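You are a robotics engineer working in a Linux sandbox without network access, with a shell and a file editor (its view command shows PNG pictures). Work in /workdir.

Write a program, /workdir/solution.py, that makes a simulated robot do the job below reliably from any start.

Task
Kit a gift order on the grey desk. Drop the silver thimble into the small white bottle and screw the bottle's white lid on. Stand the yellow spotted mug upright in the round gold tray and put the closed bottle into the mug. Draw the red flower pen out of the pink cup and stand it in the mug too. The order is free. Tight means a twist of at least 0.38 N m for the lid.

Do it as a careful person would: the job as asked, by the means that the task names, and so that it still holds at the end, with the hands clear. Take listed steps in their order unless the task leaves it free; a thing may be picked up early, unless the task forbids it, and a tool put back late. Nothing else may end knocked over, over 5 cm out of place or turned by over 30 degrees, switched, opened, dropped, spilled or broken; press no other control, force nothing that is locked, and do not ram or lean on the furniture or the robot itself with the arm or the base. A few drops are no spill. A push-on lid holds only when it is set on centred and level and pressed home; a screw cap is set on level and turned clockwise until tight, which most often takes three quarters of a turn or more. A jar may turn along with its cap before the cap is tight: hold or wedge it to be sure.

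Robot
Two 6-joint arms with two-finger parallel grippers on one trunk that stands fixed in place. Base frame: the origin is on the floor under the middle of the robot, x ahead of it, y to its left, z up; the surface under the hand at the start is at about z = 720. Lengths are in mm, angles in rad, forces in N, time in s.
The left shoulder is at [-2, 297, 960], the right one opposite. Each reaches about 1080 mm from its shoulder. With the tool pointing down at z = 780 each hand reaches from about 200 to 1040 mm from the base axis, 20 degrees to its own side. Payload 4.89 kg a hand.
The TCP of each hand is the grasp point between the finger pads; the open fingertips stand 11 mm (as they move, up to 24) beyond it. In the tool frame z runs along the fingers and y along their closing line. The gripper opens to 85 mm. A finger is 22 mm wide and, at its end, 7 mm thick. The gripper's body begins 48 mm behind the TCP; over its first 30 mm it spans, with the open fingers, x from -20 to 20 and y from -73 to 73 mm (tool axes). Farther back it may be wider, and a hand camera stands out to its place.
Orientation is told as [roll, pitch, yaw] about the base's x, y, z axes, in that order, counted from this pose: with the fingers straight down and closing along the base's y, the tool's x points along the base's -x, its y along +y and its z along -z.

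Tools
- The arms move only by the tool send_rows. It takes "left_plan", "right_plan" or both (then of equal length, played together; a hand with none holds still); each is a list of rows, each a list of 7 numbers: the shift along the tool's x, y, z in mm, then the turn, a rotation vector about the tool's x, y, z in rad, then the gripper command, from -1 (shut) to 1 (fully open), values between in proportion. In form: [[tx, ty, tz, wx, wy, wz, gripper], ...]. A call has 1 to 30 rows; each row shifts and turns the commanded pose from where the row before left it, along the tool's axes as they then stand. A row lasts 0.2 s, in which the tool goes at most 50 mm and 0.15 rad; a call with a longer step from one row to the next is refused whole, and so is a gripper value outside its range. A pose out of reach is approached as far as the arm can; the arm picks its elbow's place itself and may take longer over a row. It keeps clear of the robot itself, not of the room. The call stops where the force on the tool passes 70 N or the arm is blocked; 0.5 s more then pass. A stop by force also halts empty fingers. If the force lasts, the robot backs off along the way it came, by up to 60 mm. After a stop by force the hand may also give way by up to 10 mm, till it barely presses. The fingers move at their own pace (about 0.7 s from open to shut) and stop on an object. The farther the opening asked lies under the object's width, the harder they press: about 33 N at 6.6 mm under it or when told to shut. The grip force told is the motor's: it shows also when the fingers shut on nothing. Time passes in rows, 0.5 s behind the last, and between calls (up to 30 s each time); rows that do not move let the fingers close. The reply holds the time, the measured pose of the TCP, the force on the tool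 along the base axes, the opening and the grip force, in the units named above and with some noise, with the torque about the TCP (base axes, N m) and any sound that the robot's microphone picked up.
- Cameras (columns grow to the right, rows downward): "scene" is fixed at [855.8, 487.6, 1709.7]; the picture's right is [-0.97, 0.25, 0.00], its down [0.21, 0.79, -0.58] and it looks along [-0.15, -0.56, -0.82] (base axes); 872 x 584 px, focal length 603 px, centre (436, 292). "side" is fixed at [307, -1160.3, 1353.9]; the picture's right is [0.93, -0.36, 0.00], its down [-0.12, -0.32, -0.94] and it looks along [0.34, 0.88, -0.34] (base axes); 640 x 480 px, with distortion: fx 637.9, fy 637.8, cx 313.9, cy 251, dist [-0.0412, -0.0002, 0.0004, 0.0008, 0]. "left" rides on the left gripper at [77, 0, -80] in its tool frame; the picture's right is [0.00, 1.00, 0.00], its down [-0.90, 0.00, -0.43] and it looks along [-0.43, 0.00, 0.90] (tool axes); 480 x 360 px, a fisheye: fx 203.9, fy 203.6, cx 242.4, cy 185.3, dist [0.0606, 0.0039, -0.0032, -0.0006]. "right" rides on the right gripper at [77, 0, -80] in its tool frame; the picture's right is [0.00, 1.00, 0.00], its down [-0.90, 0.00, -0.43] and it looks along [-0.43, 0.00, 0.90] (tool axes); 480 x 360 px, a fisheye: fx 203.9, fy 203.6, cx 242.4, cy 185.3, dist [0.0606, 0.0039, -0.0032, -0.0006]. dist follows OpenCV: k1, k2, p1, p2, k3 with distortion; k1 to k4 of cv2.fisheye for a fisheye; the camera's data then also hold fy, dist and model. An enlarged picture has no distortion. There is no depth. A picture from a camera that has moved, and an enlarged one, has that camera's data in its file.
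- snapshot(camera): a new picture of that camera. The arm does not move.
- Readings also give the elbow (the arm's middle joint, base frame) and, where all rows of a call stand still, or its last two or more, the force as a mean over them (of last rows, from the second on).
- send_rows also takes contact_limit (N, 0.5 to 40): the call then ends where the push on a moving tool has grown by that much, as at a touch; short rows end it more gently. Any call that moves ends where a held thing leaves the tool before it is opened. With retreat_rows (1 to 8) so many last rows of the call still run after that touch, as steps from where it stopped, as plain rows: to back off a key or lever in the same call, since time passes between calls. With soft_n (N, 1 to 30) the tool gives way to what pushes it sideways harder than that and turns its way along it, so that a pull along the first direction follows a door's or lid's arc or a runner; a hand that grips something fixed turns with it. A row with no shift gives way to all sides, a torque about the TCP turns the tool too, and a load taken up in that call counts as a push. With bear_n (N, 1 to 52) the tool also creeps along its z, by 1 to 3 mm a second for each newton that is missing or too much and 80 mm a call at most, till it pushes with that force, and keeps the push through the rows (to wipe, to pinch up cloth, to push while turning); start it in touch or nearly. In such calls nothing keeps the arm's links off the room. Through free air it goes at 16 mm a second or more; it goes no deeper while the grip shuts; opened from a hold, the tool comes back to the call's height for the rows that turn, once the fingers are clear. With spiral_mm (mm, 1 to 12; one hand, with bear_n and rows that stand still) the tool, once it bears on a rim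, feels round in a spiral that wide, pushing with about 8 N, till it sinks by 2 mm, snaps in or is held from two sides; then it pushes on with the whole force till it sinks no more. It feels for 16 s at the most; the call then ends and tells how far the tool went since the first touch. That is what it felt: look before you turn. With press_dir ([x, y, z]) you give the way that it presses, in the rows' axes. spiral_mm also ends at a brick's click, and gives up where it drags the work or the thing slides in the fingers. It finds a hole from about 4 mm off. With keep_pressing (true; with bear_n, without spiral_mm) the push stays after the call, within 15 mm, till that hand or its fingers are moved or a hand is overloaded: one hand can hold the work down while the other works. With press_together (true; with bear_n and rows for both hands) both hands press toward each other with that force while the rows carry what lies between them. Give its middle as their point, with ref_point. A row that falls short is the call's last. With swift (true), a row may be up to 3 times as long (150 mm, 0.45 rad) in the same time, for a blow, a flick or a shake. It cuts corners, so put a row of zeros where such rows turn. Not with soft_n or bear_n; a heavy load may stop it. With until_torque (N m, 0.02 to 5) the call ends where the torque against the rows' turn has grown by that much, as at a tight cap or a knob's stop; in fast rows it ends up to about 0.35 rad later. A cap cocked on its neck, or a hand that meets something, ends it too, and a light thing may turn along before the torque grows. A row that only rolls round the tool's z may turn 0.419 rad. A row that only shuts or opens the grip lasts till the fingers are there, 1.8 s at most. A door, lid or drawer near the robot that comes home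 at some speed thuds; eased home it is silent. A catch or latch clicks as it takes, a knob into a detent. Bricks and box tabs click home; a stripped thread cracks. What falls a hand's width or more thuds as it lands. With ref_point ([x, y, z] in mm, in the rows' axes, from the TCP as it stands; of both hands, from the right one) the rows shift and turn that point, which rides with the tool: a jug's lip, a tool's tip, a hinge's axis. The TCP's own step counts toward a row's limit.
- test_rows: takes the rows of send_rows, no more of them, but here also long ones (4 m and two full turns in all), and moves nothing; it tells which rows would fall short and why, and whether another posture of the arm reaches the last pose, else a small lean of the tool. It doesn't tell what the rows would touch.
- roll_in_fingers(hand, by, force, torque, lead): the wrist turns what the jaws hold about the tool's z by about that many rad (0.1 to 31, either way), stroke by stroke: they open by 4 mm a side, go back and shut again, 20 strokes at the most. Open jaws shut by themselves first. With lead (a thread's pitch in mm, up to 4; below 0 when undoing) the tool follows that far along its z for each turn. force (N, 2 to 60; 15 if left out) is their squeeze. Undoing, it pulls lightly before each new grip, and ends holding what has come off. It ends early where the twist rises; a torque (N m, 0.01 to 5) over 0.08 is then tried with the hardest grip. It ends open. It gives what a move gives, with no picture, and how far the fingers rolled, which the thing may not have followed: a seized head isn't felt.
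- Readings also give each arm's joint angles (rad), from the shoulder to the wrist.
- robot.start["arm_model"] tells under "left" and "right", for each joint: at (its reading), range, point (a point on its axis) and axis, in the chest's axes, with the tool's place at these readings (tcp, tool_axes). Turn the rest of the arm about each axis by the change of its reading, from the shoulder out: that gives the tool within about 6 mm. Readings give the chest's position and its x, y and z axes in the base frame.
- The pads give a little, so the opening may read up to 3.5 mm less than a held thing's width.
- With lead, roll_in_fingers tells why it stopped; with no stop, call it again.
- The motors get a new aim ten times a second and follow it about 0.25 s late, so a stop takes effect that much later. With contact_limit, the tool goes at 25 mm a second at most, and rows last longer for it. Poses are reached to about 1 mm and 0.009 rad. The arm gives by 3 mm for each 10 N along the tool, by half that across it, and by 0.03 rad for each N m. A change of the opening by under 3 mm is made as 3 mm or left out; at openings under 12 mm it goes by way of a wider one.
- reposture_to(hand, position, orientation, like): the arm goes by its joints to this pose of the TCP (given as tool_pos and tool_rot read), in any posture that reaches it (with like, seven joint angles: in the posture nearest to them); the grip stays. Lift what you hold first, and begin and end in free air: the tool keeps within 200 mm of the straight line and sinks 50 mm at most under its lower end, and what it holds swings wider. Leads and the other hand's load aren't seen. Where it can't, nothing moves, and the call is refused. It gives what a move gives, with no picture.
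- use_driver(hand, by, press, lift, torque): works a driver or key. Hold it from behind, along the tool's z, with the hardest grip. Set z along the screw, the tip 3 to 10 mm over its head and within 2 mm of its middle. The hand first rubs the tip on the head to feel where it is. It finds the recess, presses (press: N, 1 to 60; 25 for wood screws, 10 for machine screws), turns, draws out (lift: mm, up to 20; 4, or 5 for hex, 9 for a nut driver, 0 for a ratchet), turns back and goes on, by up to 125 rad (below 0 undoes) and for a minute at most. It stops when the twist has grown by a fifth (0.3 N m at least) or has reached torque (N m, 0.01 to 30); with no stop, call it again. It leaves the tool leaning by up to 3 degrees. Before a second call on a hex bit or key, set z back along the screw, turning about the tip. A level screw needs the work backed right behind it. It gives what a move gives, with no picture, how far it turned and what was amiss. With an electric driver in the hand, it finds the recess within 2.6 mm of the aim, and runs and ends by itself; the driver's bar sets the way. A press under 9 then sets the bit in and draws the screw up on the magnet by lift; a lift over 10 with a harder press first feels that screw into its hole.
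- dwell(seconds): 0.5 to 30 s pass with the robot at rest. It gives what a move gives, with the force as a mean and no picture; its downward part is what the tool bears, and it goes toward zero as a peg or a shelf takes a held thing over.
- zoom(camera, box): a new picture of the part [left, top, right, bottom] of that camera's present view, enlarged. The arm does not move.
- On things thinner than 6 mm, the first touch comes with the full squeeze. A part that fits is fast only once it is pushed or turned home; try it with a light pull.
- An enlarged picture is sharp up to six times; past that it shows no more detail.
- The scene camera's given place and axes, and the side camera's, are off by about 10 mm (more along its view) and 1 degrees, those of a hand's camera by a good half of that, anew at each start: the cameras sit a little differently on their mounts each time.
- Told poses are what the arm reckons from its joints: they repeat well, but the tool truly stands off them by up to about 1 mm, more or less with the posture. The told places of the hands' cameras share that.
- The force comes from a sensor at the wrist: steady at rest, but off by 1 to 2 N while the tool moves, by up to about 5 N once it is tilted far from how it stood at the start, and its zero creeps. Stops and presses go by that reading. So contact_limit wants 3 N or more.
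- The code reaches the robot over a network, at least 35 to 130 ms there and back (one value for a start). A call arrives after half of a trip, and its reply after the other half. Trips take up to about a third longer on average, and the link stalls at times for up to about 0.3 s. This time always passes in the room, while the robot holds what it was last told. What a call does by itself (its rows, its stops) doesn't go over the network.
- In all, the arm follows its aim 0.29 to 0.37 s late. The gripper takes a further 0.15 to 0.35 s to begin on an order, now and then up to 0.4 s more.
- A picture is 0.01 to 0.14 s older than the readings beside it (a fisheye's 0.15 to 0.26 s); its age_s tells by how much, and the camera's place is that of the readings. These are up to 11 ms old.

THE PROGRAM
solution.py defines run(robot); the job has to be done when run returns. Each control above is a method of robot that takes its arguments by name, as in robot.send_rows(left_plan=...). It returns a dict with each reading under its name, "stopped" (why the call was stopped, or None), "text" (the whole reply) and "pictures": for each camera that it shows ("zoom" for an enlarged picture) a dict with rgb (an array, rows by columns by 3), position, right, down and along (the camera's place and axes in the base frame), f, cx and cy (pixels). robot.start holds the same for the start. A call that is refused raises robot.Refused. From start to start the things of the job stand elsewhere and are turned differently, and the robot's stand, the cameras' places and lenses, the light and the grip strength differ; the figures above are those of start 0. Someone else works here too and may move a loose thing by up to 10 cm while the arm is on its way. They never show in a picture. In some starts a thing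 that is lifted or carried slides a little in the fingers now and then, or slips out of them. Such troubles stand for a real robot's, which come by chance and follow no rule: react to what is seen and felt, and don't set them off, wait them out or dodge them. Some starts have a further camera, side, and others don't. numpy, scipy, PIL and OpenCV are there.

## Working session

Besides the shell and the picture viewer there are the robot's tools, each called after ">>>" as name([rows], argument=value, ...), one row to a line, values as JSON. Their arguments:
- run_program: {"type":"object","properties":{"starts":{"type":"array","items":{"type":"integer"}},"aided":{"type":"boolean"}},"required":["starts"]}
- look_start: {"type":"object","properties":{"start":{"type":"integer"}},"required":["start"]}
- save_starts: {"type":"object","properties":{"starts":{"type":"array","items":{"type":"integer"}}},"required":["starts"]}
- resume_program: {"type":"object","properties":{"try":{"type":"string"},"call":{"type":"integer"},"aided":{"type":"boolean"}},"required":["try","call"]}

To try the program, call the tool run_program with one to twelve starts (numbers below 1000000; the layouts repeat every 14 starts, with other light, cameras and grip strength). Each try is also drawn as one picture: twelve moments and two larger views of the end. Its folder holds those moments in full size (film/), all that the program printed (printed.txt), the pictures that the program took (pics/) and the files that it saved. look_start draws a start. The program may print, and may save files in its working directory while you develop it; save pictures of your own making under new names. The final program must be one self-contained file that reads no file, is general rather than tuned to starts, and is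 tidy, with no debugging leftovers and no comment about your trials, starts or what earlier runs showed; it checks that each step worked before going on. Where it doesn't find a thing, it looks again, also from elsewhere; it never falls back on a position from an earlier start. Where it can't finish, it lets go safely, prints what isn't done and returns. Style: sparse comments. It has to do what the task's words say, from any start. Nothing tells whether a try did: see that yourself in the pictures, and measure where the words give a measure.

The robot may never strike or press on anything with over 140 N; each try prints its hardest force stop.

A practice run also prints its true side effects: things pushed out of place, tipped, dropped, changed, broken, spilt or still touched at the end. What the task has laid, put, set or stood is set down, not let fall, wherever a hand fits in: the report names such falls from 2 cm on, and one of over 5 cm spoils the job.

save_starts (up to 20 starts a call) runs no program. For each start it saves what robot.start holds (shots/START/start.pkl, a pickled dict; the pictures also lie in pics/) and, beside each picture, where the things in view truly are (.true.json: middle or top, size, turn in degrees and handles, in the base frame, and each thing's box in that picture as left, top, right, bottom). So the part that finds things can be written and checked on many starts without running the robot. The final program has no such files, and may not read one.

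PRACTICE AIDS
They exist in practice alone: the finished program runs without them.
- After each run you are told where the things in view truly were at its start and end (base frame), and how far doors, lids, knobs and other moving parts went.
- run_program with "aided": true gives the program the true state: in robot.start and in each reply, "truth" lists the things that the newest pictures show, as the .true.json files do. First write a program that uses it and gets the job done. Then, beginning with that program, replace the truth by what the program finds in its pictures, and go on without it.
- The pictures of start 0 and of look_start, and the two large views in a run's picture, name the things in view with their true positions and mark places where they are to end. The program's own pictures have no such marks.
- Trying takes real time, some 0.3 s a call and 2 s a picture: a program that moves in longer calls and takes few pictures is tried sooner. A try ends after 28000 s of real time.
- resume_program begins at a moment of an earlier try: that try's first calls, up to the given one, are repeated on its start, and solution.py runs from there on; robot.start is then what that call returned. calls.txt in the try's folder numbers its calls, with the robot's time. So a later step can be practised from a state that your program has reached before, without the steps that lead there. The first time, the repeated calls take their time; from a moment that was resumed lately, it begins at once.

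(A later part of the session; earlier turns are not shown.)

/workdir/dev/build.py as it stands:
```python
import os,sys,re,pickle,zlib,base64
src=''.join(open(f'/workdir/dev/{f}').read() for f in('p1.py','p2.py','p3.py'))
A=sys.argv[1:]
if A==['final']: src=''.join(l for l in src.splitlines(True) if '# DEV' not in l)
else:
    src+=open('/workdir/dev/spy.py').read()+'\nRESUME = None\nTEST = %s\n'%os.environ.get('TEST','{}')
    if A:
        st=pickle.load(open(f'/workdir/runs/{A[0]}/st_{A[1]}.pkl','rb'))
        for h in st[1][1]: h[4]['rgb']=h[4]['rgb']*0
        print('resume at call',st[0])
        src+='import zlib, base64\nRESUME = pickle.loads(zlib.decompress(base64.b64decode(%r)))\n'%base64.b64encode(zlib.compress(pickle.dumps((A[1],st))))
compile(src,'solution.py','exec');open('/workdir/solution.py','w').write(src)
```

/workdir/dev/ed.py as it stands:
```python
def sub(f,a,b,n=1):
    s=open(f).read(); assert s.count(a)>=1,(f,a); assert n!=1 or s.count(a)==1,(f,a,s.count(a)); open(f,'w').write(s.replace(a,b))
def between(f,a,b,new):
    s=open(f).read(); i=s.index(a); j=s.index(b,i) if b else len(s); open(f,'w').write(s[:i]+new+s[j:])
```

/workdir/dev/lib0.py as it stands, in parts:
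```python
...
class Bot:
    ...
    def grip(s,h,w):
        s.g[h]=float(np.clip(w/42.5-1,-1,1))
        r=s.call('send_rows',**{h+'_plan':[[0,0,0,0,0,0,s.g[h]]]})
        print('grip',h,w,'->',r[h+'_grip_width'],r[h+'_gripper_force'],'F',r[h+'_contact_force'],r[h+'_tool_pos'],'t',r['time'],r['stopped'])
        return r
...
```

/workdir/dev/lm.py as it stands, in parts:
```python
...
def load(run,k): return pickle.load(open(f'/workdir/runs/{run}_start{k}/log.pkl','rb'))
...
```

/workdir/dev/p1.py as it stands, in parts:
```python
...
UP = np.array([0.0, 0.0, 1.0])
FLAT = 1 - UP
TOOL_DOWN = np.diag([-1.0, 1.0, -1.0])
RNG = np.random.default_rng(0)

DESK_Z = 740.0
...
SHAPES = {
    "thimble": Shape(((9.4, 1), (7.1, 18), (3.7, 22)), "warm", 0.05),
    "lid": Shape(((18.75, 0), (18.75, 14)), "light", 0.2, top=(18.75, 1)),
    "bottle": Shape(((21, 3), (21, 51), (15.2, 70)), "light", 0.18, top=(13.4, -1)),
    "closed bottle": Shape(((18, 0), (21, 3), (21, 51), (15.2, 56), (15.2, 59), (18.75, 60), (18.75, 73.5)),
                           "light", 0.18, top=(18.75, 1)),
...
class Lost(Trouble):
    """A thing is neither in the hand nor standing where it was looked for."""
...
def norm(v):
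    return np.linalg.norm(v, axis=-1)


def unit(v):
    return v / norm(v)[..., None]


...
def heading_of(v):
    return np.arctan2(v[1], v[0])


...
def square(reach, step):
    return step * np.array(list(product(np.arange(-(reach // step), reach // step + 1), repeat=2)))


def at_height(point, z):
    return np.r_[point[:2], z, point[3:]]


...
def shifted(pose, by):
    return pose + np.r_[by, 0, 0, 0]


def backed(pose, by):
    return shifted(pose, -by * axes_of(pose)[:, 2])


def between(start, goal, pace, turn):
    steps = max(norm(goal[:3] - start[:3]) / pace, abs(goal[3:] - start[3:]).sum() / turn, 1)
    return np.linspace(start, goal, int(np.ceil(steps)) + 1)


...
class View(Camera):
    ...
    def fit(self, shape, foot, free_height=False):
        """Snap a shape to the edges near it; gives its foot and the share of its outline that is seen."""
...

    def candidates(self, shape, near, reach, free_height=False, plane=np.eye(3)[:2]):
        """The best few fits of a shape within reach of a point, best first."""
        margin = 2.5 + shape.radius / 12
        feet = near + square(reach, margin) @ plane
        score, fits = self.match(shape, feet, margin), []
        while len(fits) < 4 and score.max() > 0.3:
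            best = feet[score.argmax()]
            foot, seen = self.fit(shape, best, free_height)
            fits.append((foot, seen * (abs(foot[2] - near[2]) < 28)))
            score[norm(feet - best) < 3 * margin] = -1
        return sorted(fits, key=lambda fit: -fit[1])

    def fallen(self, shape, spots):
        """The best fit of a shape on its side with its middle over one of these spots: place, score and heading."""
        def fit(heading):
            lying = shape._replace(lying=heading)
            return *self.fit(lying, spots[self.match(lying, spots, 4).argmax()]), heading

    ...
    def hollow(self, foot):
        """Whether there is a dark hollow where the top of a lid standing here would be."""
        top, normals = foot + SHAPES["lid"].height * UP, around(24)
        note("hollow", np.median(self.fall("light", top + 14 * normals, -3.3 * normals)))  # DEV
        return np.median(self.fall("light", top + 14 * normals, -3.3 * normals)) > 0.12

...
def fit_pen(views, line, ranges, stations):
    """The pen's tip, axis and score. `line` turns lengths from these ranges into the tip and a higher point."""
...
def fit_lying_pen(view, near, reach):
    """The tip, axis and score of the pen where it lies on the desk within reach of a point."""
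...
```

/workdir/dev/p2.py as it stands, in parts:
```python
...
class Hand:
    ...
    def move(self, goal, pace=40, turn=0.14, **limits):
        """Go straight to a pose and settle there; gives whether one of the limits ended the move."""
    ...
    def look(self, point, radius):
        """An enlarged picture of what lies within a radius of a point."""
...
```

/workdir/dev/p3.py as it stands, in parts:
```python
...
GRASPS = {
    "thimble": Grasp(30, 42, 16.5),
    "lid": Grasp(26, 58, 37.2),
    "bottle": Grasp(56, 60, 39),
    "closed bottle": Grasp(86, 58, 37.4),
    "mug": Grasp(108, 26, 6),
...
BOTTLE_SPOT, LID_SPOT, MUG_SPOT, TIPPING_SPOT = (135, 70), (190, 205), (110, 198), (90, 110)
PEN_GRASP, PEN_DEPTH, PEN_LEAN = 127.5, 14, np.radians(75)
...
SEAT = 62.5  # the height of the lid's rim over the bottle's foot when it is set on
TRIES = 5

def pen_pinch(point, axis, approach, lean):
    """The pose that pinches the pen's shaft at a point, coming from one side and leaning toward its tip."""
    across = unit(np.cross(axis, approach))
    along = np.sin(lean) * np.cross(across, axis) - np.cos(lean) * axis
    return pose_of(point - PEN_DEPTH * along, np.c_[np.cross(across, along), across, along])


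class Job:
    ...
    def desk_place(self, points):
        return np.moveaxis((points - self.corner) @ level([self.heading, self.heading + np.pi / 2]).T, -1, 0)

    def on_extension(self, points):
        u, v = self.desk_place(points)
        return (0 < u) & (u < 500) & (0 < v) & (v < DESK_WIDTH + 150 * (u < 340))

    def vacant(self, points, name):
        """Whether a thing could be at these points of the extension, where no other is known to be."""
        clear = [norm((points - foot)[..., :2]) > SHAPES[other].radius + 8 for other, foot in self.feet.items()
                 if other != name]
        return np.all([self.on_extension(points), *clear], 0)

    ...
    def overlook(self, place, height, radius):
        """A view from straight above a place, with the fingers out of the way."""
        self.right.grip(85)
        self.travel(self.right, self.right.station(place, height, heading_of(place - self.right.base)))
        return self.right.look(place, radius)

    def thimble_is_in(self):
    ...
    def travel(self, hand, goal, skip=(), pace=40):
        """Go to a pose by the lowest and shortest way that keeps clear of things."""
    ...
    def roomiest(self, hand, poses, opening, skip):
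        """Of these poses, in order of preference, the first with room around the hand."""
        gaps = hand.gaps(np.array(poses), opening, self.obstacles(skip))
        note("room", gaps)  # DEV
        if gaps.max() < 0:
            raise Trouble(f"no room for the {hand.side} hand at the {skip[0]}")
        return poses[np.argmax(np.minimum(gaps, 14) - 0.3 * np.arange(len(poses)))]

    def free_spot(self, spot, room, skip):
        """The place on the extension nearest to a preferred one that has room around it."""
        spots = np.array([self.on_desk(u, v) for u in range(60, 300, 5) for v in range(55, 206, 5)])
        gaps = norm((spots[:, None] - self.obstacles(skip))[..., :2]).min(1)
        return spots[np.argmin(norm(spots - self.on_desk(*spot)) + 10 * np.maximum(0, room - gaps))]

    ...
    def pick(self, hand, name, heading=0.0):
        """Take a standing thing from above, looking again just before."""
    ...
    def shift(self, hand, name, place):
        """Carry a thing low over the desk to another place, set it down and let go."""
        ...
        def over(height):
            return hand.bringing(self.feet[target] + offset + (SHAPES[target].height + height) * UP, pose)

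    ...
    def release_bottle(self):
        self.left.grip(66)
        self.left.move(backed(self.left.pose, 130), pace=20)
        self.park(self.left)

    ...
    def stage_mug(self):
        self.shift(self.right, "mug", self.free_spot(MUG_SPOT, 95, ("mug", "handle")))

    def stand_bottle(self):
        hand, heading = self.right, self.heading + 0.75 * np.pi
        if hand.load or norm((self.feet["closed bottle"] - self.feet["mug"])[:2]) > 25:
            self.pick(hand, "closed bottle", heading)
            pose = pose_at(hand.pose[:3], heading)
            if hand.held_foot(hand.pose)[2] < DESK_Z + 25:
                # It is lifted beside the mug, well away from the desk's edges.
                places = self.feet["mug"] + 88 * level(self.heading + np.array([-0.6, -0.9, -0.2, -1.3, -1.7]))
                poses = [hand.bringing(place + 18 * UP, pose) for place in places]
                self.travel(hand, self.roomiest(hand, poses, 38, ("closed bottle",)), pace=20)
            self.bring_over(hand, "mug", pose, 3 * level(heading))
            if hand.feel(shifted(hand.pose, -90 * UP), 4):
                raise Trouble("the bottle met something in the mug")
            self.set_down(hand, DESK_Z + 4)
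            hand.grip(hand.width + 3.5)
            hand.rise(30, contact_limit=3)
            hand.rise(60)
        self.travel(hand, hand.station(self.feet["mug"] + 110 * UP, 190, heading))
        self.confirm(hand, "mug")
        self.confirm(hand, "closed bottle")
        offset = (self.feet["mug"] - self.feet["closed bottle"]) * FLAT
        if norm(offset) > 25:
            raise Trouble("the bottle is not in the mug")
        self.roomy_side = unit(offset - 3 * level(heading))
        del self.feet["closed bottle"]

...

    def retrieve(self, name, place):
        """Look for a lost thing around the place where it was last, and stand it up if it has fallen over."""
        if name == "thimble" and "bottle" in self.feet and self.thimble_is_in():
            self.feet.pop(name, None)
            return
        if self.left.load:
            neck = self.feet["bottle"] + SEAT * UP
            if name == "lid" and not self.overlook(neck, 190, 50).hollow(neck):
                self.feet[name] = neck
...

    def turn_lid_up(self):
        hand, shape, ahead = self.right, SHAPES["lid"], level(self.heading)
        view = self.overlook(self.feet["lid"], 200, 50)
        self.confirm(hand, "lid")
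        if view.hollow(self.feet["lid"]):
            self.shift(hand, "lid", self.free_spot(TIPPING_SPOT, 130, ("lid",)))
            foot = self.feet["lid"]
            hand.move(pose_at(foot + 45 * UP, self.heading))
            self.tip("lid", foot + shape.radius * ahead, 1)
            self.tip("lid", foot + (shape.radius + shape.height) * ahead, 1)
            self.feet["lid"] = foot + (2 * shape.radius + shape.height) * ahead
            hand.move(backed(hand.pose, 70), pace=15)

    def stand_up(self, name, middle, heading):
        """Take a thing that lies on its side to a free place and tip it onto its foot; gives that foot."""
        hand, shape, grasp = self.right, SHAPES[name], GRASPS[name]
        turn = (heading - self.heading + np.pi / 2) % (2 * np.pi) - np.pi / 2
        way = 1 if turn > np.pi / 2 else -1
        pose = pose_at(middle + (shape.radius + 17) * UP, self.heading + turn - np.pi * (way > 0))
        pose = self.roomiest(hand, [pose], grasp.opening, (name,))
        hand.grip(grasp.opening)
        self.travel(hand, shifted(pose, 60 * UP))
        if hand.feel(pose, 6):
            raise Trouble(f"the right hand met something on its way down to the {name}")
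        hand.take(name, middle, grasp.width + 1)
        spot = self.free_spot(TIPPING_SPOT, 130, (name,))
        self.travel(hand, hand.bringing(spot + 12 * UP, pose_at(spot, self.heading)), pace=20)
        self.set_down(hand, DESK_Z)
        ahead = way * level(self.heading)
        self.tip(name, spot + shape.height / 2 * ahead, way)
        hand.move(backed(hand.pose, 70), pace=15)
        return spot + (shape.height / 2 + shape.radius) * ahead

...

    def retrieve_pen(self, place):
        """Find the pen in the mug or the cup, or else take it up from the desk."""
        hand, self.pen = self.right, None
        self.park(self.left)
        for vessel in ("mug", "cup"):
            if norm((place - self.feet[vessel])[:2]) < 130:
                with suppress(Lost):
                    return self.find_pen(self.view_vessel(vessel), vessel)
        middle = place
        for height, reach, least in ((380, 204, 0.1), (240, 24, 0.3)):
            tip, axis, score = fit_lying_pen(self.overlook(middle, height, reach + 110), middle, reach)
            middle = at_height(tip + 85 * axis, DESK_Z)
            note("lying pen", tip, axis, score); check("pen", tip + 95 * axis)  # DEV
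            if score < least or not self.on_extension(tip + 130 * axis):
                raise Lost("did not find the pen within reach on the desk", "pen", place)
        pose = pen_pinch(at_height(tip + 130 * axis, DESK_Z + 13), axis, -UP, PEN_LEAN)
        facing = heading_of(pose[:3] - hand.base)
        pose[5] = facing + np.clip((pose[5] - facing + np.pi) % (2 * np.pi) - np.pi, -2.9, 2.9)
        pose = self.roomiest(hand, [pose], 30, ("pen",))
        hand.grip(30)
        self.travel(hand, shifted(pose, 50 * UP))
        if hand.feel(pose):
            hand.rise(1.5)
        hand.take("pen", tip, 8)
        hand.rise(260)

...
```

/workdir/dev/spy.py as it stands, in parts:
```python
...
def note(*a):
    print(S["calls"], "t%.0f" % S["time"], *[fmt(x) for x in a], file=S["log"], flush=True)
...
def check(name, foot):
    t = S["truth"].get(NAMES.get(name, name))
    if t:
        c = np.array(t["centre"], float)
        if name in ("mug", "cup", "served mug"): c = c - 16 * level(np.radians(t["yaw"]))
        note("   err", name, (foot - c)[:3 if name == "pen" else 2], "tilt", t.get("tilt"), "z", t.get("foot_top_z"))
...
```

>>> run_program(starts=[26,27,28,29], aided=true)

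```text
start 26: the program ran to its end; ended at 674 s after 412 calls; force stops 0; side effects: none; picture: runs/024_start26/film.png
truly, at the start (base frame, mm): thimble middle [503.0, -122.0, 751.0], turned 80.0 degrees; calcium bottle middle [772.0, -216.0, 775.0], turned -57.0 degrees; mug middle [895.0, -258.0, 795.0], turned -45.0 degrees; coin dish middle [900.0, 110.0, 752.0], turned -171.0 degrees; flower pen middle [874.0, -458.0, 830.0], turned -22.0 degrees; lid middle [707.0, -70.0, 747.0], turned -45.0 degrees; scanner lid middle [577.0, -637.0, 880.0], turned to -0.0 degrees (shut 0.0, open 65.0); printer ink door middle [456.0, -569.0, 813.0], turned to -0.0 degrees (shut 0.0, open 85.0); ink cartridge middle [488.0, -601.0, 804.0], turned -135.0 degrees
truly, at the end (base frame, mm): thimble middle [667.0, -68.0, 759.0], turned 145.0 degrees; calcium bottle middle [664.0, -62.0, 779.0], turned -67.0 degrees; mug middle [675.0, -75.0, 795.0], turned -45.0 degrees; coin dish middle [900.0, 110.0, 752.0], turned -171.0 degrees; flower pen middle [814.0, -370.0, 765.0], turned 121.0 degrees; pen cup middle [902.0, -463.0, 795.0], turned -45.0 degrees; small pail middle [997.0, -346.0, 817.0], turned -75.0 degrees; memo pad middle [767.0, -342.0, 758.0], turned -33.0 degrees; memo pad middle [764.0, -339.0, 746.0], turned -45.0 degrees; tape dispenser middle [1033.0, -622.0, 776.0], turned -35.0 degrees; scanner lid middle [577.0, -637.0, 880.0], turned to -0.0 degrees (shut 0.0, open 65.0); monitor middle [1125.0, -80.0, 947.0], turned -123.0 degrees; monitor power key middle [1044.0, -116.0, 758.0], slid to -0.0 (shut 0.0, open 2.0)
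truly, parts that move: scanner lid turns from 0 (shut) to 65 (open) degrees: -0 at the start, -0 to -0 on the way, -0 at the end; printer ink door turns from 0 (shut) to 85 (open) degrees: -0 at the start, -0 to -0 on the way, -0 at the end; monitor power key slides from 0 (shut) to 2 (open) mm: -0 at the start, -0 to -0 on the way, -0 at the end; printer power key slides from 0 (shut) to 2 (open) mm: -0 at the start, -0 to -0 on the way, -0 at the end; printer copy key slides from 0 (shut) to 2 (open) mm: -0 at the start, -0 to -0 on the way, -0 at the end; printer scan key slides from 0 (shut) to 2 (open) mm: -0 at the start, -0 to -0 on the way, -0 at the end; top desk drawer slides from 0 (shut) to 336 (open) mm: 0 at the start, 0 to 0 on the way, 0 at the end; keyboard tray slides from 0 (shut) to 250 (open) mm: 0 at the start, 0 to 0 on the way, 0 at the end
Trouble: the closed bottle slipped out of the right hand.
Trouble: the pen slipped out of the right hand.
Trouble: no room for the right hand at the pen.
Trouble: did not find the pen in the cup.
Trouble: no room for the right hand at the pen.
Trouble: did not find the pen in the cup.
Stopped: did not find the pen in the cup. Not done: stand the pen in the mug; stand the mug in the tray; check the finished order.

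start 27: the program ran to its end; ended at 597 s after 363 calls; force stops 0; side effects: none; picture: runs/024_start27/film.png
truly, at the start (base frame, mm): thimble middle [510.0, -196.0, 751.0], turned -18.0 degrees; calcium bottle middle [603.0, -316.0, 775.0], turned -32.0 degrees; mug middle [860.0, -294.0, 795.0], turned -45.0 degrees; coin dish middle [792.0, -31.0, 752.0], turned -88.0 degrees; flower pen middle [838.0, -494.0, 830.0], turned -22.0 degrees; printer ink door middle [421.0, -604.0, 813.0], turned to -0.0 degrees (shut 0.0, open 85.0); scanner lid middle [542.0, -672.0, 880.0], turned to -0.0 degrees (shut 0.0, open 65.0); lid middle [672.0, -106.0, 747.0], turned -45.0 degrees; ink cartridge middle [453.0, -636.0, 804.0], turned -135.0 degrees; printer power key middle [338.0, -765.0, 872.0], slid to -0.0 (shut 0.0, open 2.0); printer middle [513.0, -696.0, 854.0], turned -135.0 degrees; printer copy key middle [363.0, -790.0, 872.0], slid to -0.0 (shut 0.0, open 2.0); printer scan key middle [388.0, -814.0, 872.0], slid to -0.0 (shut 0.0, open 2.0)
truly, at the end (base frame, mm): thimble middle [779.0, -21.0, 762.0], turned 38.0 degrees; calcium bottle middle [783.0, -21.0, 785.0], turned -29.0 degrees; mug middle [800.0, -42.0, 801.0], turned -47.0 degrees; coin dish middle [792.0, -31.0, 752.0], turned -88.0 degrees; flower pen middle [813.0, -35.0, 836.0], turned 111.0 degrees; printer ink door middle [421.0, -604.0, 813.0], turned to -0.0 degrees (shut 0.0, open 85.0); scanner lid middle [542.0, -672.0, 880.0], turned to -0.0 degrees (shut 0.0, open 65.0); ink cartridge middle [453.0, -636.0, 804.0], turned -135.0 degrees; memo pad middle [731.0, -377.0, 758.0], turned -33.0 degrees; memo pad middle [728.0, -374.0, 746.0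], turned -45.0 degrees; printer middle [513.0, -696.0, 854.0], turned -135.0 degrees; printer power key middle [338.0, -765.0, 872.0], slid to -0.0 (shut 0.0, open 2.0)
truly, parts that move: printer ink door turns from 0 (shut) to 85 (open) degrees: -0 at the start, -0 to -0 on the way, -0 at the end; scanner lid turns from 0 (shut) to 65 (open) degrees: -0 at the start, -0 to -0 on the way, -0 at the end; printer power key slides from 0 (shut) to 2 (open) mm: -0 at the start, -0 to -0 on the way, -0 at the end; printer copy key slides from 0 (shut) to 2 (open) mm: -0 at the start, -0 to -0 on the way, -0 at the end; printer scan key slides from 0 (shut) to 2 (open) mm: -0 at the start, -0 to -0 on the way, -0 at the end; monitor power key slides from 0 (shut) to 2 (open) mm: -0 at the start, -0 to -0 on the way, -0 at the end; keyboard tray slides from 0 (shut) to 250 (open) mm: 0 at the start, 0 to 0 on the way, 0 at the end
Trouble: the closed bottle slipped out of the right hand.
The gift order is kitted.

start 28: the program ran to its end; ended at 416 s after 259 calls; force stops 0; side effects: none; picture: runs/024_start28/film.png
truly, at the start (base frame, mm): thimble middle [581.0, -145.0, 751.0], turned -90.0 degrees; calcium bottle middle [673.0, -156.0, 775.0], turned 147.0 degrees; mug middle [931.0, -223.0, 795.0], turned -45.0 degrees; coin dish middle [988.0, 181.0, 752.0], turned 110.0 degrees; flower pen middle [909.0, -423.0, 830.0], turned -22.0 degrees; scanner lid middle [612.0, -601.0, 880.0], turned to -0.0 degrees (shut 0.0, open 65.0); printer ink door middle [491.0, -533.0, 813.0], turned to -0.0 degrees (shut 0.0, open 85.0); ink cartridge middle [523.0, -565.0, 804.0], turned -135.0 degrees; printer middle [583.0, -625.0,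 854.0], turned -135.0 degrees; printer power key middle [409.0, -694.0, 872.0], slid to -0.0 (shut 0.0, open 2.0); printer copy key middle [434.0, -719.0, 872.0], slid to -0.0 (shut 0.0, open 2.0); printer scan key middle [459.0, -744.0, 872.0], slid to -0.0 (shut 0.0, open 2.0); memo pad middle [802.0, -307.0, 758.0], turned -33.0 degrees; memo pad middle [799.0, -304.0, 746.0], turned -45.0 degrees; pen cup middle [938.0, -428.0, 795.0], turned -45.0 degrees
truly, at the end (base frame, mm): thimble middle [703.0, -93.0, 752.0], turned 5.0 degrees; calcium bottle middle [705.0, -88.0, 775.0], turned 153.0 degrees; mug middle [711.0, -40.0, 795.0], turned -46.0 degrees; coin dish middle [988.0, 181.0, 752.0], turned 110.0 degrees; flower pen middle [909.0, -423.0, 830.0], turned -22.0 degrees; lid middle [705.0, -88.0, 807.0], turned 99.0 degrees; memo pad middle [802.0, -307.0, 758.0], turned -33.0 degrees; memo pad middle [799.0, -304.0, 746.0], turned -45.0 degrees; monitor power key middle [1080.0, -81.0, 758.0], slid to -0.0 (shut 0.0, open 2.0); monitor middle [1160.0, -45.0, 947.0], turned -123.0 degrees; small pail middle [1032.0, -311.0, 817.0], turned -75.0 degrees; keyboard middle [955.0, 92.0, 644.0], turned -135.0 degrees; keyboard space key middle [945.0, 144.0, 651.0], slid to -0.0 (shut 0.0, open 2.0); pen cup middle [938.0, -428.0, 795.0], turned -45.0 degrees
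truly, parts that move: scanner lid turns from 0 (shut) to 65 (open) degrees: -0 at the start, -0 to -0 on the way, -0 at the end; printer ink door turns from 0 (shut) to 85 (open) degrees: -0 at the start, -0 to -0 on the way, -0 at the end; printer power key slides from 0 (shut) to 2 (open) mm: -0 at the start, -0 to -0 on the way, -0 at the end; printer copy key slides from 0 (shut) to 2 (open) mm: -0 at the start, -0 to -0 on the way, -0 at the end; printer scan key slides from 0 (shut) to 2 (open) mm: -0 at the start, -0 to -0 on the way, -0 at the end; keyboard space key slides from 0 (shut) to 2 (open) mm: -0 at the start, -0 to -0 on the way, -0 at the end; monitor power key slides from 0 (shut) to 2 (open) mm: -0 at the start, -0 to -0 on the way, -0 at the end; top desk drawer slides from 0 (shut) to 336 (open) mm: 0 at the start, 0 to 0 on the way, 0 at the end
Trouble: the closed bottle slipped out of the right hand.
Trouble: no room for the right hand at the closed bottle.
Trouble: no room for the right hand at the closed bottle.
Trouble: no room for the right hand at the closed bottle.
Trouble: no room for the right hand at the closed bottle.
Stopped: no room for the right hand at the closed bottle. Not done: put the bottle into the mug; stand the pen in the mug; stand the mug in the tray; check the finished order.

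start 29: the program ran to its end; ended at 573 s after 395 calls; force stops 0; side effects: none; picture: runs/024_start29/film.png
truly, at the start (base frame, mm): thimble middle [686.0, -120.0, 751.0], turned 125.0 degrees; calcium bottle middle [755.0, -285.0, 775.0], turned 50.0 degrees; mug middle [931.0, -294.0, 795.0], turned -45.0 degrees; coin dish middle [897.0, 50.0, 752.0], turned 73.0 degrees; flower pen middle [909.0, -494.0, 830.0], turned -22.0 degrees; scanner lid middle [612.0, -672.0, 880.0], turned to -0.0 degrees (shut 0.0, open 65.0); printer ink door middle [491.0, -604.0, 813.0], turned to -0.0 degrees (shut 0.0, open 85.0); ink cartridge middle [524.0, -636.0, 804.0], turned -135.0 degrees; printer middle [583.0, -696.0, 854.0], turned -135.0 degrees; memo pad middle [802.0, -377.0, 758.0], turned -33.0 degrees; memo pad middle [799.0, -374.0, 746.0], turned -45.0 degrees; printer power key middle [409.0, -765.0, 872.0], slid to -0.0 (shut 0.0, open 2.0); printer copy key middle [434.0, -790.0, 872.0], slid to -0.0 (shut 0.0, open 2.0); printer scan key middle [459.0, -814.0, 872.0], slid to -0.0 (shut 0.0, open 2.0); pen cup middle [938.0, -499.0, 795.0], turned -45.0 degrees
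truly, at the end (base frame, mm): thimble middle [727.0, -173.0, 754.0], turned 178.0 degrees; calcium bottle middle [732.0, -169.0, 760.0], turned -84.0 degrees; mug middle [709.0, -111.0, 795.0], turned -45.0 degrees; coin dish middle [897.0, 50.0, 752.0], turned 73.0 degrees; flower pen middle [909.0, -494.0, 830.0], turned -22.0 degrees; memo pad middle [802.0, -377.0, 758.0], turned -33.0 degrees; memo pad middle [799.0, -374.0, 746.0], turned -45.0 degrees; pen cup middle [938.0, -499.0, 795.0], turned -45.0 degrees; small pail middle [1033.0, -381.0, 817.0], turned -75.0 degrees; scanner lid middle [612.0, -672.0, 880.0], turned to -0.0 degrees (shut 0.0, open 65.0); lid middle [763.0, -163.0, 759.0], turned 104.0 degrees; ink cartridge middle [524.0, -636.0, 804.0], turned -135.0 degrees; printer ink door middle [491.0, -604.0, 813.0], turned to -0.0 degrees (shut 0.0, open 85.0); printer middle [583.0, -696.0, 854.0], turned -135.0 degrees; tape dispenser middle [1068.0, -657.0, 776.0], turned -35.0 degrees
truly, parts that move: scanner lid turns from 0 (shut) to 65 (open) degrees: -0 at the start, -0 to -0 on the way, -0 at the end; printer ink door turns from 0 (shut) to 85 (open) degrees: -0 at the start, -0 to -0 on the way, -0 at the end; printer power key slides from 0 (shut) to 2 (open) mm: -0 at the start, -0 to -0 on the way, -0 at the end; printer copy key slides from 0 (shut) to 2 (open) mm: -0 at the start, -0 to -0 on the way, -0 at the end; printer scan key slides from 0 (shut) to 2 (open) mm: -0 at the start, -0 to -0 on the way, -0 at the end; monitor power key slides from 0 (shut) to 2 (open) mm: -0 at the start, -0 to -0 on the way, -0 at the end; top desk drawer slides from 0 (shut) to 336 (open) mm: 0 at the start, 0 to 0 on the way, 0 at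 the end; keyboard tray slides from 0 (shut) to 250 (open) mm: 0 at the start, 0 to 0 on the way, 0 at the end
Trouble: the thimble slipped out of the right hand.
Trouble: the closed bottle slipped out of the right hand.
Trouble: no room for the right hand at the closed bottle.
Trouble: did not find the closed bottle.
Trouble: no room for the right hand at the closed bottle.
Trouble: did not find the closed bottle.
Stopped: did not find the closed bottle. Not done: put the bottle into the mug; stand the pen in the mug; stand the mug in the tray; check the finished order.
```

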